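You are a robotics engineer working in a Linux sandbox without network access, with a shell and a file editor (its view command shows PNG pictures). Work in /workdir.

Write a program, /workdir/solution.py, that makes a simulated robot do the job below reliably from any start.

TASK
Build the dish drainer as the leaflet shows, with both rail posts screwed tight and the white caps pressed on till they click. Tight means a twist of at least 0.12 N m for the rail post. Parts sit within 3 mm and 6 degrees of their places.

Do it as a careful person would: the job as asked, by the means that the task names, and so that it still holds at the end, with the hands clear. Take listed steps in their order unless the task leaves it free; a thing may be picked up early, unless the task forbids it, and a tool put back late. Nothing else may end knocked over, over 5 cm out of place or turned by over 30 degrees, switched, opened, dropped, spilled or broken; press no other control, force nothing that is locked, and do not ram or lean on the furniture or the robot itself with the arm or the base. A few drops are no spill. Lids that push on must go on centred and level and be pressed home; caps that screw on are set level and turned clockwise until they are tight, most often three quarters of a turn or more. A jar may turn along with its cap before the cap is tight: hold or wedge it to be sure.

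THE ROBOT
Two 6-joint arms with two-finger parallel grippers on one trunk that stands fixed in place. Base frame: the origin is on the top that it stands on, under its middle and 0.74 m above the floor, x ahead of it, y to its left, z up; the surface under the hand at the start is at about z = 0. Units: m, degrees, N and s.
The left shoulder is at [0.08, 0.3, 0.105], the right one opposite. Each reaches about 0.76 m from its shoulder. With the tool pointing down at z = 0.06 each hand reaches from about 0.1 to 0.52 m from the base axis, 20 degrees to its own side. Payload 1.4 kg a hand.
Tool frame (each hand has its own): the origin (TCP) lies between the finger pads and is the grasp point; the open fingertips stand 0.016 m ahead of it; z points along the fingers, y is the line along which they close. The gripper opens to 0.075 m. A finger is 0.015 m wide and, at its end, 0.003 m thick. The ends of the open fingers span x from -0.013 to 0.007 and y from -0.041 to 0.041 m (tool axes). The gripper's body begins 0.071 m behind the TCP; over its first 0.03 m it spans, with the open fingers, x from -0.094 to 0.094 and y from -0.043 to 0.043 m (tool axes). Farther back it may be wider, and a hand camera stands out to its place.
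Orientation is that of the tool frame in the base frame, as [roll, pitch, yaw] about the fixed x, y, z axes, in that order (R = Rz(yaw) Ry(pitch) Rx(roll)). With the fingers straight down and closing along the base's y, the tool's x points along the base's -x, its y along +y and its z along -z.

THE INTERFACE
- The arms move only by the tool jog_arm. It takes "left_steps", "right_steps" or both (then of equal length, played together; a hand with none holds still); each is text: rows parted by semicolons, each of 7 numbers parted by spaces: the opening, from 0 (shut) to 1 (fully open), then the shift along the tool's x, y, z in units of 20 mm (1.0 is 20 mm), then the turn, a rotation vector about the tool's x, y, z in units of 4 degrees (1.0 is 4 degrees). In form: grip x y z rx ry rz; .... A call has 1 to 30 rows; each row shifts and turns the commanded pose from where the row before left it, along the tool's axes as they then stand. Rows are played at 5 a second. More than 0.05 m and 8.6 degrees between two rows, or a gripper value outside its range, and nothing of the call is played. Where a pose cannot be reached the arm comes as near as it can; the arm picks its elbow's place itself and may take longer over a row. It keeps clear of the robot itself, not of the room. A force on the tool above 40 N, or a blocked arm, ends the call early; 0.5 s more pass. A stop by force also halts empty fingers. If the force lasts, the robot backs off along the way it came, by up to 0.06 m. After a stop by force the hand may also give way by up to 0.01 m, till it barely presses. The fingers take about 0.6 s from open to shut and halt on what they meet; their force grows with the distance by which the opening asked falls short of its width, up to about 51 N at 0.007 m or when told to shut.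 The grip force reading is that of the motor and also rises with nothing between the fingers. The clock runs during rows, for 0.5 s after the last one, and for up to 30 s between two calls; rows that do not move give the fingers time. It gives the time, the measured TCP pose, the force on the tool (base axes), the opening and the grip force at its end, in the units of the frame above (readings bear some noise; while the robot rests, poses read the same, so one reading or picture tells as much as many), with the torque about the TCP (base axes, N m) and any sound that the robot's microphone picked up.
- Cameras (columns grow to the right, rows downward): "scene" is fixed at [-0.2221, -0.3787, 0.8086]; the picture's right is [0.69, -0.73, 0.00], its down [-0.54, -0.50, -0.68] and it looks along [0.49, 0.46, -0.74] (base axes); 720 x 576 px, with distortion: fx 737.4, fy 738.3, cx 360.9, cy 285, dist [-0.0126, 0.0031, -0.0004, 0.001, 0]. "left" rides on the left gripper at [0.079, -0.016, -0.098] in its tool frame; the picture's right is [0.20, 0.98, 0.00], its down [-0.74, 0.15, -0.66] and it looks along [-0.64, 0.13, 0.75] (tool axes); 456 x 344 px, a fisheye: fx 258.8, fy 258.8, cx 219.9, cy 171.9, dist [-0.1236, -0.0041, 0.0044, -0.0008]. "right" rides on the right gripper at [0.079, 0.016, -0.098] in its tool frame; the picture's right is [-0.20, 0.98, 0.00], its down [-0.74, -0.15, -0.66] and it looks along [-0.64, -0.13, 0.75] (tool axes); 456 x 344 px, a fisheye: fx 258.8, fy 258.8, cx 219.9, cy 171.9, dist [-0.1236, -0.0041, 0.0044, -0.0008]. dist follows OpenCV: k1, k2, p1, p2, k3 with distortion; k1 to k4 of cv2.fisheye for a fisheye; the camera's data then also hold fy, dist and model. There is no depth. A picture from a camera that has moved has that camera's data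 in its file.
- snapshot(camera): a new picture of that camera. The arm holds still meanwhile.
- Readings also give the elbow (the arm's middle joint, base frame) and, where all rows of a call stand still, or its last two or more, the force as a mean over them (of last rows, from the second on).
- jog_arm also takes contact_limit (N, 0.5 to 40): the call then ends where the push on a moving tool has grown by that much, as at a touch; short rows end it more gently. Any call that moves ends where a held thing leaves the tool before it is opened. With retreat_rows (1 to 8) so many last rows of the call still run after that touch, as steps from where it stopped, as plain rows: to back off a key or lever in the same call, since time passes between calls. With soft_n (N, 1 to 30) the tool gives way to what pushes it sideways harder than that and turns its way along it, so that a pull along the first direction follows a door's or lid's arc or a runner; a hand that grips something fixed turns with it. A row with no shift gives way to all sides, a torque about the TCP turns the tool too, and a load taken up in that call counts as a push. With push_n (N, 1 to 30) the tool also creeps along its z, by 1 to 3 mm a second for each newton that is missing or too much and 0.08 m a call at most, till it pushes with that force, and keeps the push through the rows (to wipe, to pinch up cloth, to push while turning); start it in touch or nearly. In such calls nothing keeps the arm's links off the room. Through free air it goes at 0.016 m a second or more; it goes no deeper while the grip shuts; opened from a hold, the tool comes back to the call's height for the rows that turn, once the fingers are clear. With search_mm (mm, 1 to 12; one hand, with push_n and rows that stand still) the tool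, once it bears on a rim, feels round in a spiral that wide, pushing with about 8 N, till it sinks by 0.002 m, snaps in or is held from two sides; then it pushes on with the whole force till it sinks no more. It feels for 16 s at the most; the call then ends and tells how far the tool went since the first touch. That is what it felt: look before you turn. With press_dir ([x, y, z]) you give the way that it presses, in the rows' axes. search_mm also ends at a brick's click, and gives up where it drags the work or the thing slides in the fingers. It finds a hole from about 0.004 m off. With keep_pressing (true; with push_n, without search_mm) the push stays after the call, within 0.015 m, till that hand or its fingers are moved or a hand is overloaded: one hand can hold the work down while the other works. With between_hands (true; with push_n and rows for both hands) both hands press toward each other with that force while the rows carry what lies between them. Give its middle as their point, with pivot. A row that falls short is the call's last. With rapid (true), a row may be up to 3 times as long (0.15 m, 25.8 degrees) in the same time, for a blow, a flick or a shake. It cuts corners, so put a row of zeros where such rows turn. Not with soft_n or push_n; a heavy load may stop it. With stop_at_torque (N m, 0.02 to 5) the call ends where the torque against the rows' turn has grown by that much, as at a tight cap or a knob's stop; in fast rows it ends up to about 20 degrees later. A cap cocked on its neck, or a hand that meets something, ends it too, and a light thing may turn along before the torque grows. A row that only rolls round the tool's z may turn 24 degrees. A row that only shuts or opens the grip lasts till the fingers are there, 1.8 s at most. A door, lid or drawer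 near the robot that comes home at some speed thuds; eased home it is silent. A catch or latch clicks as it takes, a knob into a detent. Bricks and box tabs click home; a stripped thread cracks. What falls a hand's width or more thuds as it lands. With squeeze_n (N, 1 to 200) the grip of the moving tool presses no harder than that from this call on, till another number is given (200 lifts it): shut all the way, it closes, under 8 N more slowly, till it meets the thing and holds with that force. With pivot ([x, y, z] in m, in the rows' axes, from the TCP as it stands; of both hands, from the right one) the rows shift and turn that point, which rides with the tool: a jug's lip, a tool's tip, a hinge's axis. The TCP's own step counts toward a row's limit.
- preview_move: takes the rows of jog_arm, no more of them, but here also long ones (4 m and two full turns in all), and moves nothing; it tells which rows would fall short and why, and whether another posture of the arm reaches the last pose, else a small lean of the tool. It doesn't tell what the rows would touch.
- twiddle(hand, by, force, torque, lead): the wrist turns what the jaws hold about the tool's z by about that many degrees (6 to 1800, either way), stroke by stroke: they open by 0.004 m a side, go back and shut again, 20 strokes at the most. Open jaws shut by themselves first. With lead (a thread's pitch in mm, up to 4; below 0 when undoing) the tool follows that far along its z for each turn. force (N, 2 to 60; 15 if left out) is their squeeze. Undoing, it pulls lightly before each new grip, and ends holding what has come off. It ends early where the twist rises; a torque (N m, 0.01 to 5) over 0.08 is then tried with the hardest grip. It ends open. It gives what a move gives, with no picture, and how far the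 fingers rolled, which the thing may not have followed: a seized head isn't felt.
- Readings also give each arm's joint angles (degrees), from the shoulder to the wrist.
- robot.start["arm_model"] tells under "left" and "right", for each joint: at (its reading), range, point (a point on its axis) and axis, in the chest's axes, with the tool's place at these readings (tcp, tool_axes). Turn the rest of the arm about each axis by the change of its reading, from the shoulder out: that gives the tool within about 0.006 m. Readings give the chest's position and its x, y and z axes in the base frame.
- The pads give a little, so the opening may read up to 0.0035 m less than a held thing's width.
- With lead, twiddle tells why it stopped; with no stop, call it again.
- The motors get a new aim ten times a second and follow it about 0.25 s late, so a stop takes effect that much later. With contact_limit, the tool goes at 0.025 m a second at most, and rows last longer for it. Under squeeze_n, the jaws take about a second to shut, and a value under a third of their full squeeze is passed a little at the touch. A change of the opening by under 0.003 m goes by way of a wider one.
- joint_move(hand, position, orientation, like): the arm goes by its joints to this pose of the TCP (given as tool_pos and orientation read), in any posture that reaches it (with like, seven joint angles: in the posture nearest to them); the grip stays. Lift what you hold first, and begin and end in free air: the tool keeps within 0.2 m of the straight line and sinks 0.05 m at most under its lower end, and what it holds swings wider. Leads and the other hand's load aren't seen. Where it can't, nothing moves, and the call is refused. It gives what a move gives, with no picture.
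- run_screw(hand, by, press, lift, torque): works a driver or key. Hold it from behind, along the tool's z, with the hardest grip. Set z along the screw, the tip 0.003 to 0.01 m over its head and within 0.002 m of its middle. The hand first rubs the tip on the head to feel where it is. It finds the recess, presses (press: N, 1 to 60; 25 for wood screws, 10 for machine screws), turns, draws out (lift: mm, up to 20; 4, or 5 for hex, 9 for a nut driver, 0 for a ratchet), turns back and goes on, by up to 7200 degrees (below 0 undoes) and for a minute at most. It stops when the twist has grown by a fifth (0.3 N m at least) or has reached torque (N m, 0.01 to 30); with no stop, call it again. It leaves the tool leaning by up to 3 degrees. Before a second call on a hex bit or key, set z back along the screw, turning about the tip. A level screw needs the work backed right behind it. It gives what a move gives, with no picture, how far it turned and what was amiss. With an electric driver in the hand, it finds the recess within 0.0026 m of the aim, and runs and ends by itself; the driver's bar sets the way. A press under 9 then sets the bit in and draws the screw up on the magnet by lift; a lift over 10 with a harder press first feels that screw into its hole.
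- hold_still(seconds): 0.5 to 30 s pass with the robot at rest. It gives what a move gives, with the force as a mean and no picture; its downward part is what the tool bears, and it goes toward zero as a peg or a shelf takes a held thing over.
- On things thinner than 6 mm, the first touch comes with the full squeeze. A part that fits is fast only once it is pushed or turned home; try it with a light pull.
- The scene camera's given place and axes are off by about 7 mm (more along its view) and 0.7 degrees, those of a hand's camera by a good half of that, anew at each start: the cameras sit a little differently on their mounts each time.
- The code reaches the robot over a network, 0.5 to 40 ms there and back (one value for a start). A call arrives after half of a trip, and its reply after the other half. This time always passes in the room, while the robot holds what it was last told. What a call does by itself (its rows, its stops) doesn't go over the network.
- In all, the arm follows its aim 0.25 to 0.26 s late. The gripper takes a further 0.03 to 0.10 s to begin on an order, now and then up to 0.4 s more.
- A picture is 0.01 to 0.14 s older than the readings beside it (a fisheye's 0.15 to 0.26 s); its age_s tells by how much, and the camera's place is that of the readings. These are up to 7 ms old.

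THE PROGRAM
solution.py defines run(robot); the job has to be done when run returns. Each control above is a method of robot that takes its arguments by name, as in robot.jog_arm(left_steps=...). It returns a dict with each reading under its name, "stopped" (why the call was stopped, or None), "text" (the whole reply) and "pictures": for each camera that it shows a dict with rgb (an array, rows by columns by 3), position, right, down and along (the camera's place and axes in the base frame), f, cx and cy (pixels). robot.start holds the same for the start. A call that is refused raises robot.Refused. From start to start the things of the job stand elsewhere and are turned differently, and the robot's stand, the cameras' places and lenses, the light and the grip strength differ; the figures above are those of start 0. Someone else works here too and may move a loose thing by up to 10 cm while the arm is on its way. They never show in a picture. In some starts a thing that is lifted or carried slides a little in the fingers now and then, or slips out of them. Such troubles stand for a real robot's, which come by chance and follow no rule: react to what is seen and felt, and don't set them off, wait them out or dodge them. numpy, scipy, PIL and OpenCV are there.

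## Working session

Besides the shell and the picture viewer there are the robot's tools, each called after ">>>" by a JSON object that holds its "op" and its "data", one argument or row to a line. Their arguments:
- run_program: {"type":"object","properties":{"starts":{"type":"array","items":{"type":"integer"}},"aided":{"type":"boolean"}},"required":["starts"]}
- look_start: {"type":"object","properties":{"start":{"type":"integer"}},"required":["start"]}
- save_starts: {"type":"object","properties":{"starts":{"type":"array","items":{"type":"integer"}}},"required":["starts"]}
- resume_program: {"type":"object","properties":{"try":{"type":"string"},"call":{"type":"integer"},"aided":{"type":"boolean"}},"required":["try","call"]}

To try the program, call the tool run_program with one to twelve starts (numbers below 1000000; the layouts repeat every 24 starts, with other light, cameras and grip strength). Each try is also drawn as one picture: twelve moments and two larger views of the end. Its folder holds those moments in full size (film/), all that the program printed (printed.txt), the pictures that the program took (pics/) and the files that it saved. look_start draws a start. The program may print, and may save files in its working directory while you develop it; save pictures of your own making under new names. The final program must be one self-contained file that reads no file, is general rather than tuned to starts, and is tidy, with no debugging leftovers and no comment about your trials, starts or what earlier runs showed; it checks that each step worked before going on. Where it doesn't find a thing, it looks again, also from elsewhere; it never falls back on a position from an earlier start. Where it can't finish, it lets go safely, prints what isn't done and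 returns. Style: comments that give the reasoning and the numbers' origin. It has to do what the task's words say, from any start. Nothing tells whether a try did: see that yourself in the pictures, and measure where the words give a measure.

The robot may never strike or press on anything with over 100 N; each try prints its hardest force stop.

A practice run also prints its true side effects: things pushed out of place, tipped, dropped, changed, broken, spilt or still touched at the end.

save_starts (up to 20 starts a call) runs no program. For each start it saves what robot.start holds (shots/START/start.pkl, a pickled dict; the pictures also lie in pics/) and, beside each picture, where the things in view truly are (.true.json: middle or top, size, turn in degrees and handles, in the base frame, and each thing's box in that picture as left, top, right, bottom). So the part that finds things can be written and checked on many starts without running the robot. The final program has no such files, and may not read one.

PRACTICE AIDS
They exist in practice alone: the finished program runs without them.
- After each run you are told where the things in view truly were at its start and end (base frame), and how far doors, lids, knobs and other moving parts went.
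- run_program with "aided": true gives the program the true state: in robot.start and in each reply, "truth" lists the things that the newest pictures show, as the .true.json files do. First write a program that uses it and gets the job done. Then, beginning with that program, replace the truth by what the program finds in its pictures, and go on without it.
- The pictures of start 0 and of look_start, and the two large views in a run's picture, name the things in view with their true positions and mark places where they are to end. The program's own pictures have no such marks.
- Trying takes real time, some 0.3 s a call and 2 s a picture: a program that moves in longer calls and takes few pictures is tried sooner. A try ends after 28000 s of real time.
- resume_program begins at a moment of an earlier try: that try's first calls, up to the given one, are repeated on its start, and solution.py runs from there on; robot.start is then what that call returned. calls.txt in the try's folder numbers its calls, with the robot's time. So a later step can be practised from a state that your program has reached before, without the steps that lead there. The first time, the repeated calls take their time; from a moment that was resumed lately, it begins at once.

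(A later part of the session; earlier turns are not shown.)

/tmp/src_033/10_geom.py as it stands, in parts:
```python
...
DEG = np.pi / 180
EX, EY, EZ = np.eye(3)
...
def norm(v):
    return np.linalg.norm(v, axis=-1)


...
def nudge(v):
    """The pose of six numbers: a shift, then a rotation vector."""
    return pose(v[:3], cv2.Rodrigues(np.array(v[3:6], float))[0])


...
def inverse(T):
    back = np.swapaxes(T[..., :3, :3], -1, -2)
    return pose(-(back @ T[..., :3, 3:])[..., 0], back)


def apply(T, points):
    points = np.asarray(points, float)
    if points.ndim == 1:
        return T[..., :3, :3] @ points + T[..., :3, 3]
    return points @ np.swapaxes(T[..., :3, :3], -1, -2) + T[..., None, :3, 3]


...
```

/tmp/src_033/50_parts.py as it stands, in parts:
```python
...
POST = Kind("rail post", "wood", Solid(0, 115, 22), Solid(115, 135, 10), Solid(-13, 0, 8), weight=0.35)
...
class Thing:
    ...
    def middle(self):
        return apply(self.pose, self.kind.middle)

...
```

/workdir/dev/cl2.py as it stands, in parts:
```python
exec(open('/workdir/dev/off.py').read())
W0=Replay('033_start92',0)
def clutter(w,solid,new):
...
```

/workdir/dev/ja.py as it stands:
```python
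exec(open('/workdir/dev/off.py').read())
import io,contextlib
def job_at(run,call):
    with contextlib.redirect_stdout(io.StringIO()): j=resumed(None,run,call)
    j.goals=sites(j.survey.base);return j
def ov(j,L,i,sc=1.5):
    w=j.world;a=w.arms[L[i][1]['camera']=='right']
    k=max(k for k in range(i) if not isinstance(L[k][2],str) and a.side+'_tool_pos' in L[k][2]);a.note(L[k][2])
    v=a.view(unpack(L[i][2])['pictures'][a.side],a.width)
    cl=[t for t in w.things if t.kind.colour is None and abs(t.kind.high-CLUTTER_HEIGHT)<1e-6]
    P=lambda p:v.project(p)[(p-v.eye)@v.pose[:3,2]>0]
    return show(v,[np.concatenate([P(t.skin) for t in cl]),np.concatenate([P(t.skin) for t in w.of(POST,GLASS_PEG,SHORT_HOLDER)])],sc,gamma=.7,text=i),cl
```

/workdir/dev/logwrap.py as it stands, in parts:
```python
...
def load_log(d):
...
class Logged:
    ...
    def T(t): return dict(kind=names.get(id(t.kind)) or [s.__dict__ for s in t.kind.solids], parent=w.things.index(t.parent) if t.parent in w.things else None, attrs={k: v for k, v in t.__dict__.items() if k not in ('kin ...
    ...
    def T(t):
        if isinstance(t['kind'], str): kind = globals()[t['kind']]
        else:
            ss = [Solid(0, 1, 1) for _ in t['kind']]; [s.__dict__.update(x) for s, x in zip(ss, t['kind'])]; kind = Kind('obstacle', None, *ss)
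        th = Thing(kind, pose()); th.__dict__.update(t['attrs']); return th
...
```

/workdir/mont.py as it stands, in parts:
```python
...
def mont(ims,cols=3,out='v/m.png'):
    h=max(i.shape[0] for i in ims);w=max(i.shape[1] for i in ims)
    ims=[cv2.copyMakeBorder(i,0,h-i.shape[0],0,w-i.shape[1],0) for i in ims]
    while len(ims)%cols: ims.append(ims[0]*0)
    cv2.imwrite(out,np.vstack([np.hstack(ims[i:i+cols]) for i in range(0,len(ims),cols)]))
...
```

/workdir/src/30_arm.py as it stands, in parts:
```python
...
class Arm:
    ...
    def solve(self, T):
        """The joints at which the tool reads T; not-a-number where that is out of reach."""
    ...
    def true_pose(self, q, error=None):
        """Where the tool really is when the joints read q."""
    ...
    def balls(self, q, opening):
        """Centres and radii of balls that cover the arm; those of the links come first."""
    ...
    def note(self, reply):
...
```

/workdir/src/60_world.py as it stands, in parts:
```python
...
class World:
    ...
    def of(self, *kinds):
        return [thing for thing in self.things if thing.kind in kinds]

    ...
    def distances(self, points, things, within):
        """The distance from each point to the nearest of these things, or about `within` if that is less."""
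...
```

```bash
cd /workdir && cat > /tmp/c5.py <<'E'
exec(open('/workdir/dev/ja.py').read())
ims=[]
for run,st,a,b in(('038_start44',102,116,125),('038_start92',100,138,147),('038_start116',65,84,92),('038_start5',61,62,71)):
    j=job_at(run,st);L=load_log('runs/'+run)
    for i in [i for i in range(a,b) if L[i][0]=='snapshot'][:2]: im,cl=ov(j,L,i,1.3);ims.append(im)
    print([(*map(int,t.middle[:2]*1000),round(t.kind.half[0]*1000)) for t in cl if norm(t.middle[:2]-[.24,-.32])<.15])
mont(ims,3)
E
python3 /tmp/c5.py; sed -n '/^\[115\] rail/,/^\[127\]/p' runs/038_start44/out.txt | head -12| cut -c1-150; sed -n '/^\[61\] cap/,/^\[108\]/p' runs/038_start5/out.txt | grep -v "base\|fallen" | cut -c1-150; ls runs/038_start44/film
```

```text
[(177, -357, 32), (297, -357, 32), (302, -410, 22), (280, -440, 12)]
[(177, -355, 30), (300, -355, 26), (285, -400, 23), (317, -420, 22)]
[(177, -362, 32), (312, -397, 31), (307, -347, 18), (282, -440, 12)]
[(217, -392, 32), (220, -305, 32), (322, -350, 22), (339, -315, 20), (375, -320, 19), (350, -377, 18), (295, -440, 12), (315, -437, 12)]
[115] rail post right pitch 74.00 cost 34.46 [ 242.92 -320.13   10.97] to [247.57  45.38  85.5 ] t 218.00
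[120]   sight rail post 0.86 [ 245.57 -321.44   10.74] [ 2.72 -1.86] [56.84  7.18]
[121]       settle 0 [-0.91  3.03 -3.25] [ 0.14  0.6  -0.03 -0.25  0.93 -0.16]
[122]       settle 1 [-0.69  1.73 -2.56] [-0.19  0.43 -0.04 -0.22  0.86 -0.03]
[123]       settle 2 [-0.34  2.12 -2.36] [ 0.02  0.21  0.09 -0.38  0.71 -0.08]
[125]   at [-1.03  5.43  4.95] tips 10.10 [ 2.1  0.5 10.9]
[126]   gripped 20.50 58.10
[130]   base 127 133 6.09 [-0.07 -0.57] 0.08
[130]   held 0.70 [-0.98  0.86 -0.43] [-0.   -0.14  0.99]
[130]   offer side 1 (-5, 0) give [6.41 0.37 7.62] [6.73 7.47] lever 81.88 K [-0.63 -0.01  0.66]
[131]       settle 0 [ 0.64 -0.99  2.51] [-0.08 -0.43 -0.24  0.61 -0.12  0.03]
[132]       settle 1 [ 0.15 -1.03  0.42] [-0.08 -0.09 -0.24  0.57 -0.01 -0.  ]
[61] cap left pitch 42.00 cost 3.97 [ 134.27 -233.44    9.03] to [315.05  25.77 142.  ] t 98.30
[66]   sight cap 0.46 [ 129.73 -241.69    9.48] [-4.54 -8.25] [-0.04  0.03]
[66] cap left pitch 42.00 cost 7.78 [ 129.73 -241.69    9.48] to [315.05  25.77 142.  ] t 146.20
[70]   sight cap 0.40 [ 124.89 -248.25    9.62] [-4.84 -6.57] [-0.02  0.03]
[70] SETBACK
Setback: the cap does not show where it was.
[70] locate cap [ 129.73 -241.69    9.48]
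[85]   sight cap 0.92 [ 136.04 -235.12    9.52] [6.31 6.56] [-0.04  0.03]
[85] cap left pitch 42.00 cost 3.84 [ 136.04 -235.12    9.52] to [315.05  25.77 142.  ] t 178.40
[90]   sight cap 0.43 [ 130.15 -240.44    9.85] [-5.88 -5.32] [-0.06  0.05]
[92] SETBACK
Setback: the left arm was held up (out of reach).
[92] cap left pitch 42.00 cost 4.44 [ 136.04 -235.12    9.52] to [315.05  25.77 142.  ] t 202.20
[96]   sight cap 0.51 [ 131.76 -241.02    9.87] [-4.28 -5.9 ] [-0.06  0.05]
[98] SETBACK
Setback: the left arm was held up (out of reach).
[98] cap left pitch 42.00 cost 8.21 [ 131.76 -241.02    9.87] to [315.05  25.77 142.  ] t 209.80
[102]   sight cap 0.51 [ 139.13 -238.95   10.06] [7.38 2.06] [-0.1   0.08]
[103]       settle 0 [ 0.61  0.23 -3.65] [-0.02  0.44 -0.15  0.11  0.29 -0.01]
[104]       settle 1 [ 0.2   0.13 -3.45] [-0.03  0.46 -0.22  0.18  0.2  -0.  ]
[105]       settle 2 [ 0.2   0.21 -3.22] [-0.01  0.24  0.27 -0.4   0.13  0.03]
[107]   at [6.05 2.71 6.29] tips 8.29 [-0.2  1.2  6.8]
[108]   gripped 19.70 60.20
00_0s.png
01_16s.png
02_41s.png
03_54s.png
04_78s.png
05_102s.png
06_124s.png
07_174s.png
08_212s.png
09_254s.png
10_301s.png
11_337s.png
```

View /workdir/v/m.png

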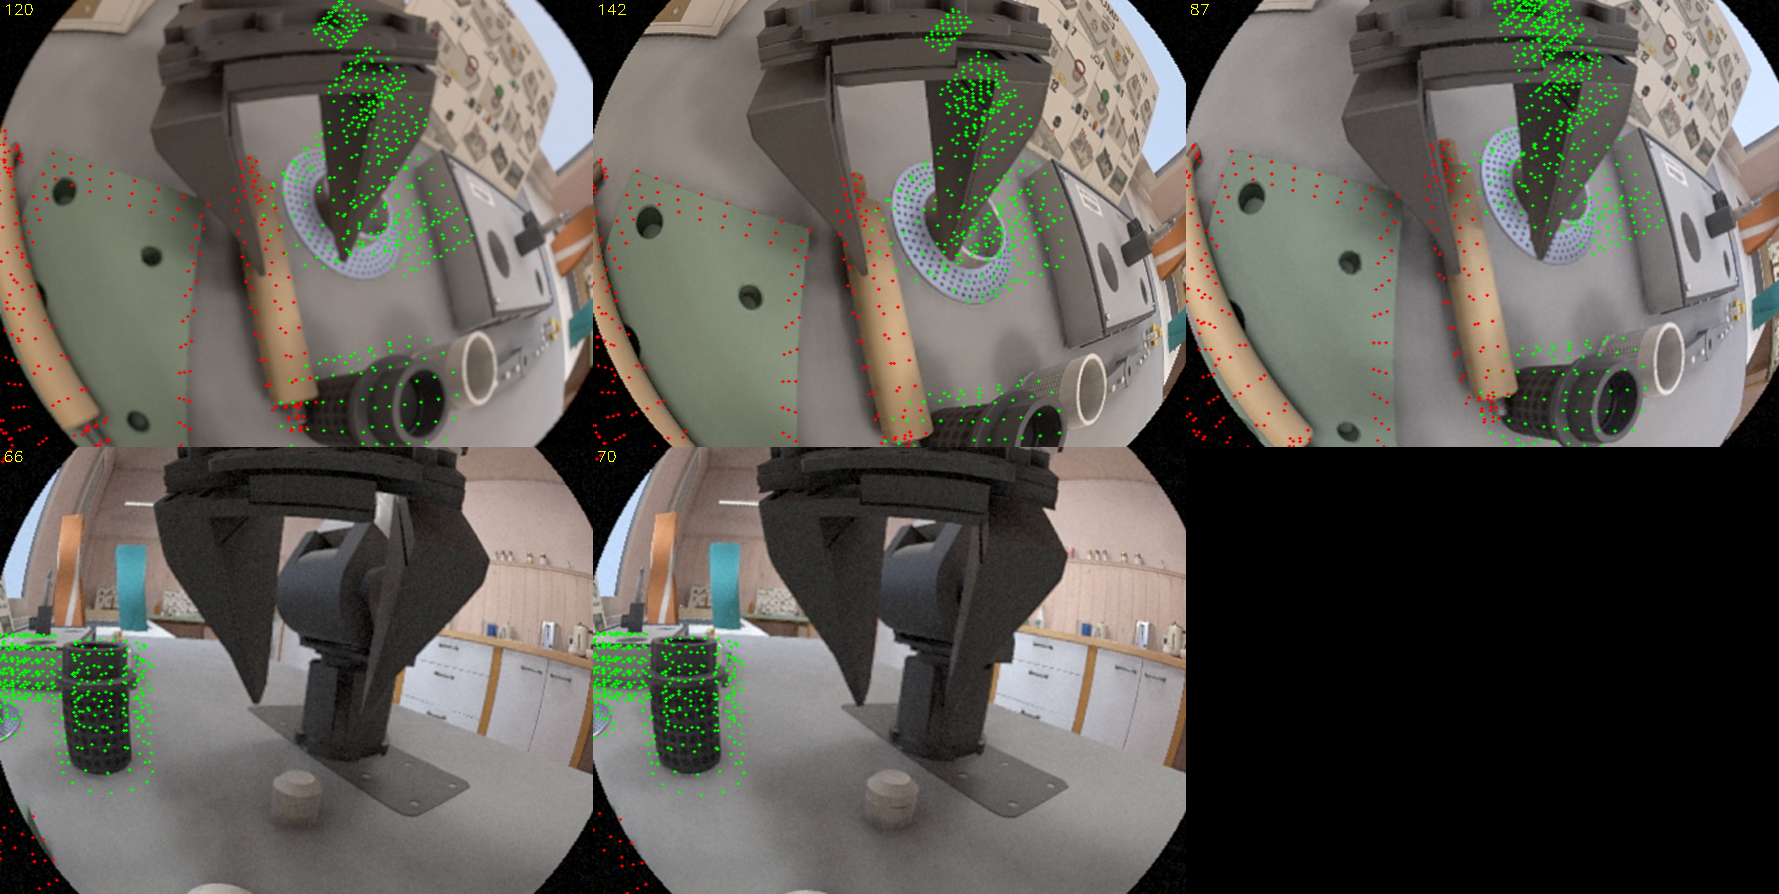

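```bash
cd /workdir && cat > /tmp/c6.py <<'E'
exec(open('/workdir/dev/ja.py').read())
run='038_start44';j=job_at(run,102);L=load_log('runs/'+run);w=j.world;a=w.arms[1]
f=[t for t in w.things if t.kind.colour is None and norm(t.middle[:2]-[.177,-.357])<.005]
def rows_path(i):
    k=max(k for k in range(i) if not isinstance(L[k][2],str) and 'right_tool_pos' in L[k][2]);a.note(L[k][2]);T=a.read;o=[]
    for r in L[i][1]['right_steps'].split(';'):
        x=np.array(r.split(),float);T=T@nudge(np.r_[x[1:4]*.02,x[4:]*4*DEG]);o.append(T)
    return a.solve(np.array(o))
for i in range(103,141):
    if L[i][0]=='jog_arm' and 'right_steps' in L[i][1]:
        q=rows_path(i);c,r=a.balls(q,.032);g=w.distances(c,f,.1)-r
        if g.min()<.03: print(i,len(q),(g.min(1)*1000).round(),g.min(0).argmin(),a.true_pose(q[-1])[:3,3]*1000)
ims=[cv2.imread(x) for x in sorted(glob.glob(f'runs/{run}/film/*'))[7:]];print(ims[0].shape);mont(ims[:4],2)
E
python3 /tmp/c6.py; grep -n "^12[0-9]" runs/038_start44/calls.txt | cut -c1-60
```

```text
(400, 640, 3)
120:120 296.6 s snapshot
121:121 298.7 s jog_arm
122:122 299.7 s jog_arm
123:123 300.6 s jog_arm
124:124 301.6 s jog_arm
125:125 302.9 s jog_arm
126:126 304.3 s jog_arm
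127:127 308.9 s jog_arm
128:128 309.7 s joint_move
129:129 315.4 s jog_arm
```

View /workdir/v/m.png

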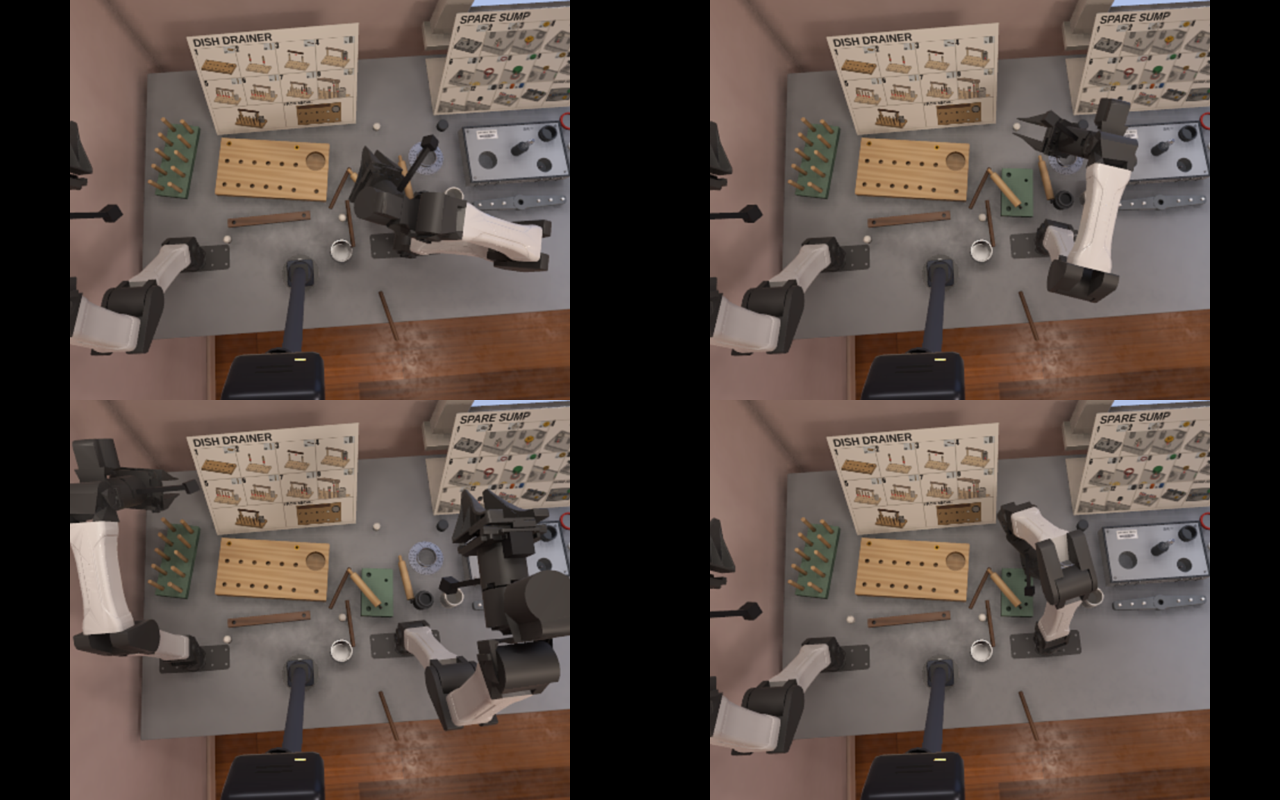

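```bash
cd /workdir && python3 - <<'E'
exec(open('/workdir/dev/off.py').read())
ims=[]
for run in('038_start44','033_start92','038_start92'):
    fs=sorted(glob.glob(f'runs/{run}/film/*'))
    for f in([fs[9]] if '44' in run else [])+[fs[-1]]:
        im=cv2.resize(cv2.imread(f)[100:260,330:530],None,fx=3,fy=3,interpolation=cv2.INTER_CUBIC);cv2.putText(im,f[5:],(3,14),0,.5,(0,255,255));ims.append(im)
mont(ims,2)
E
```

```text
(no output)
```

View /workdir/v/m.png

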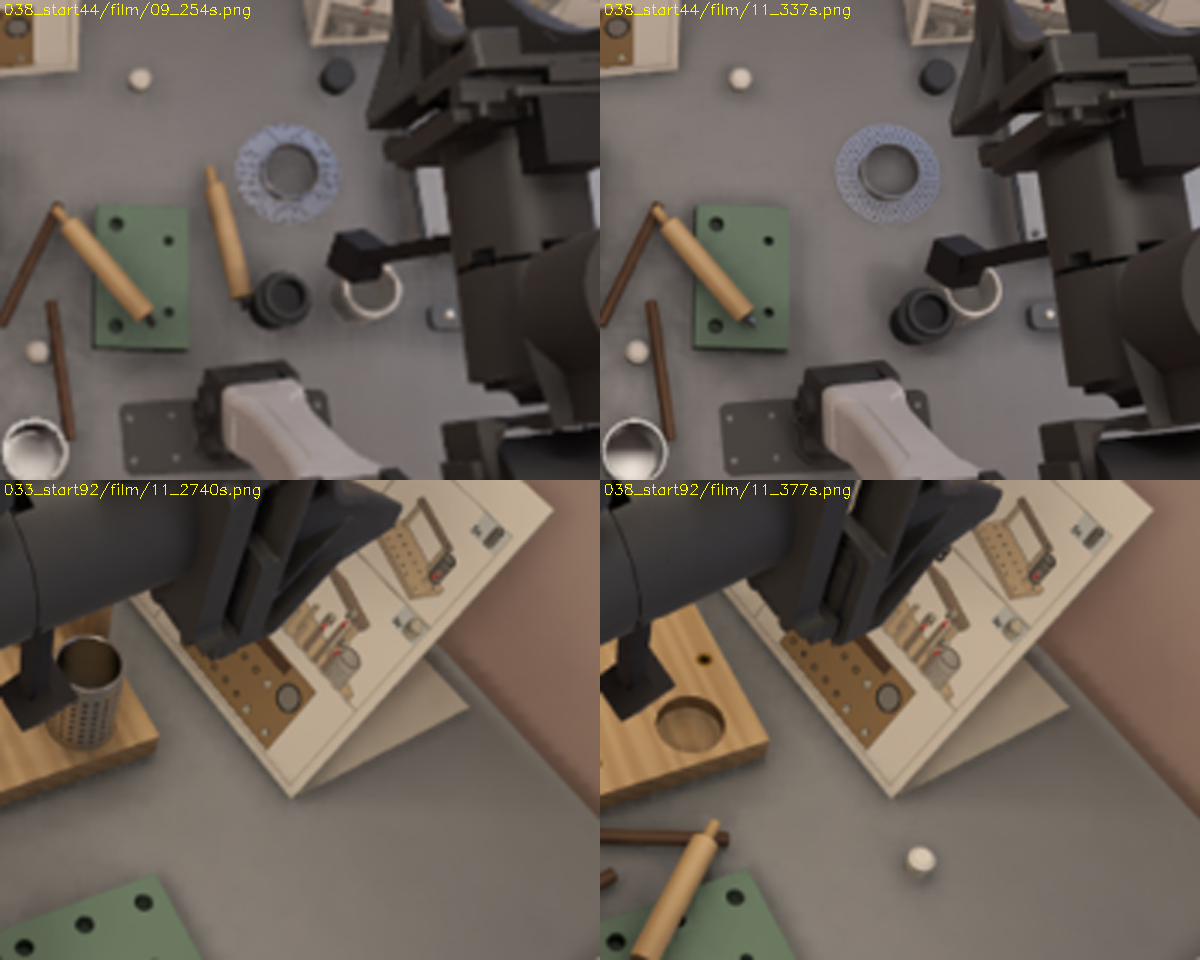

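```bash
cd /workdir && cat >> dev/ja.py <<'E'
def rows_path(a,L,i):
    k=max(k for k in range(i) if not isinstance(L[k][2],str) and 'right_tool_pos' in L[k][2]);a.note(L[k][2]);T=a.read;o=[]
    for r in L[i][1][a.side+'_steps'].split(';'):
        x=np.array(r.split(),float);T=T@nudge(np.r_[x[1:4]*.02,x[4:]*4*DEG]);o.append(T)
    return a.solve(np.array(o))
E
cat > /tmp/c7.py <<'E'
exec(open('/workdir/dev/ja.py').read())
for run,st,g in(('038_start44',102,126),('033_start92',221,245),('038_start92',100,148),('038_start116',65,93)):
    j=job_at(run,st);L=load_log('runs/'+run);w=j.world;a=w.arms[1];p=min(w.of(POST),key=lambda p:p.middle[1])
    a.note(L[g][2]);stud=apply(inverse(a.pose)@p.pose,POST.low*EZ);print(run,apply(a.pose,stud)*1000)
    for i in range(g+1,g+4):
        if L[i][0]=='jog_arm':
            P=apply(a.true_pose(rows_path(a,L,i)),stud)*1000;a.note(L[i][2]);print(i,[tuple(map(int,x)) for x in P[P[:,2]<100][::2]],'end',apply(a.pose,stud)*1000)
E
python3 /tmp/c7.py
```

```text
038_start44 [ 172.89 -328.29   10.98]
127 [(172, -328, 20), (172, -328, 28), (172, -328, 36), (171, -328, 44), (171, -328, 51), (171, -328, 59), (171, -328, 67), (170, -329, 80), (171, -328, 90)] end [ 170.54 -329.     86.07]
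129 [(190, -326, 83), (232, -311, 79), (265, -276, 65), (304, -233, 68), (333, -178, 82), (323, -34, 91), (293, 9, 75), (257, 41, 62), (237, 49, 51), (234, 46, 34), (234, 46, 34)] end [237.14  45.66  39.56]
033_start92 [ 173.6  -330.43   10.99]
246 [(172, -331, 21), (172, -331, 29), (172, -331, 37), (172, -331, 45), (172, -331, 53), (172, -331, 61), (170, -331, 72), (170, -331, 87), (172, -332, 92)] end [ 171.14 -330.98   86.14]
248 [(182, -319, 70), (208, -295, 51), (235, -265, 41), (260, -231, 40), (283, -191, 50), (300, -146, 71), (277, 49, 95), (251, 63, 69), (234, 60, 44), (234, 59, 39), (234, 59, 39)] end [235.26  58.56  38.91]
038_start92 [ 174.14 -330.08   10.98]
149 [(173, -330, 21), (173, -330, 29), (172, -330, 37), (172, -330, 45), (172, -331, 52), (172, -331, 60), (172, -331, 68), (170, -331, 81), (172, -331, 91)] end [ 172.93 -330.03   85.21]
151 [(186, -325, 87), (211, -319, 90), (239, -303, 72), (282, -271, 52), (322, -230, 44), (356, -183, 49), (380, -132, 65), (393, -80, 93), (303, 48, 87), (245, 60, 62), (237, 56, 42), (237, 56, 40)] end [243.49  54.3   42.  ]
038_start116 [ 173.18 -329.32   11.  ]
94 [(171, -330, 21), (171, -330, 29), (171, -330, 37), (171, -330, 45), (171, -330, 53), (170, -330, 61), (170, -330, 69), (171, -329, 75), (171, -329, 77)] end [ 170.01 -329.91   71.45]
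96 [(178, -347, 86), (220, -361, 92), (262, -334, 78), (297, -313, 78), (341, -285, 86), (372, -237, 73), (388, -176, 63), (391, -114, 62), (380, -55, 68), (355, -1, 81), (319, 43, 99), (235, 60, 50), (237, 56, 41), (237, 56, 39)] end [238.93  55.24  41.67]
```

```bash
cd /workdir; wc -l src/*; ls dev; cat build.sh
```

```text
Run 026 (starts 0,1,2,4,5,6,7,10,17,22): 7/10 complete (17: rail, 1 and 5: a cap). /tmp/src_026
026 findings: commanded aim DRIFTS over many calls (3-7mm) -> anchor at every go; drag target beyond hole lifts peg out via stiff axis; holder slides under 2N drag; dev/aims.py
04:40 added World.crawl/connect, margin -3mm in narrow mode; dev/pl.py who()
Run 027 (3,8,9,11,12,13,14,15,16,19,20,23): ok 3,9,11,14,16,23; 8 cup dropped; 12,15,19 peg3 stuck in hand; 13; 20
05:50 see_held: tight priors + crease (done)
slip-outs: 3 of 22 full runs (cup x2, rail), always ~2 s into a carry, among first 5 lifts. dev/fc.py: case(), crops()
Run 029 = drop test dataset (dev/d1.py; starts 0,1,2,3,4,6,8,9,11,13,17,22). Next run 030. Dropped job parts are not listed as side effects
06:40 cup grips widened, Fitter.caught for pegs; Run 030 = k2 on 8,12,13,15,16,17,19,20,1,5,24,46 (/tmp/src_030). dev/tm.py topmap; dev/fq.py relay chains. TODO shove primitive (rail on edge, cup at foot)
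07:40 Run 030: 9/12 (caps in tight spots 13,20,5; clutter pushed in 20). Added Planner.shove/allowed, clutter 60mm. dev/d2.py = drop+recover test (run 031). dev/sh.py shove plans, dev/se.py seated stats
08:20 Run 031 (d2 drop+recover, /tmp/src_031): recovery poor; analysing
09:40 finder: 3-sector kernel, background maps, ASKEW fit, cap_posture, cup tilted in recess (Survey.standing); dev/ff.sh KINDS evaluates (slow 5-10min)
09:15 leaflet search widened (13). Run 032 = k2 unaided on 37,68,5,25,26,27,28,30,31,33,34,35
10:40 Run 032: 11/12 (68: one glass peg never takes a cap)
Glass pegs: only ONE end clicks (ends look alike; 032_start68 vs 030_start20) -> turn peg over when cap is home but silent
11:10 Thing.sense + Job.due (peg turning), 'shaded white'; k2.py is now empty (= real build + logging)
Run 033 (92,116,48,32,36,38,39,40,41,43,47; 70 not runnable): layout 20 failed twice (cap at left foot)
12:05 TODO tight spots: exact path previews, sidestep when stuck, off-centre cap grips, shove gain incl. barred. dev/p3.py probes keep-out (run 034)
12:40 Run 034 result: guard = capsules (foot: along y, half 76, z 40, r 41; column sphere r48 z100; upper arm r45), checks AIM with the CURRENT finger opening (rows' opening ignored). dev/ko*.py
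    96 src/10_geom.py
   151 src/20_view.py
   309 src/30_arm.py
   154 src/40_base.py
   201 src/50_parts.py
   229 src/60_world.py
   268 src/70_find.py
   287 src/75_survey.py
   261 src/80_plan.py
   325 src/85_fit.py
   125 src/90_job.py
  2406 total
aims.py
bel.py
caph.py
caps.py
capset.py
cl.py
cl1.py
cl2.py
cs.py
d1.py
d2.py
dr.py
e1.py
e2.py
e3.py
e4.py
e5.py
e6.py
e7.py
e8.py
ed.py
fc.py
ff.py
ff.sh
fing.py
fp.py
fq.py
fric.py
h.py
heldset.py
heldtest.py
hist.py
hs.py
j1.py
j2.py
ja.py
k1.py
k2.py
k3.py
ko.py
ko2.py
ko3.py
logwrap.py
mock.py
mw.py
off.py
offers.py
p1.py
p3.py
p4.py
pl.py
rep.py
rv.py
s1.py
sb.sh
se.py
seq.py
sh.py
smoke.py
sn.py
sv.py
t.sh
tm.py
v8.pkl
#!/bin/sh
cd /workdir; if [ -n "$1" ]; then cat src/*.py dev/logwrap.py "$@" > solution.py; else cat src/*.py > solution.py; fi; python3 -m py_compile solution.py
```

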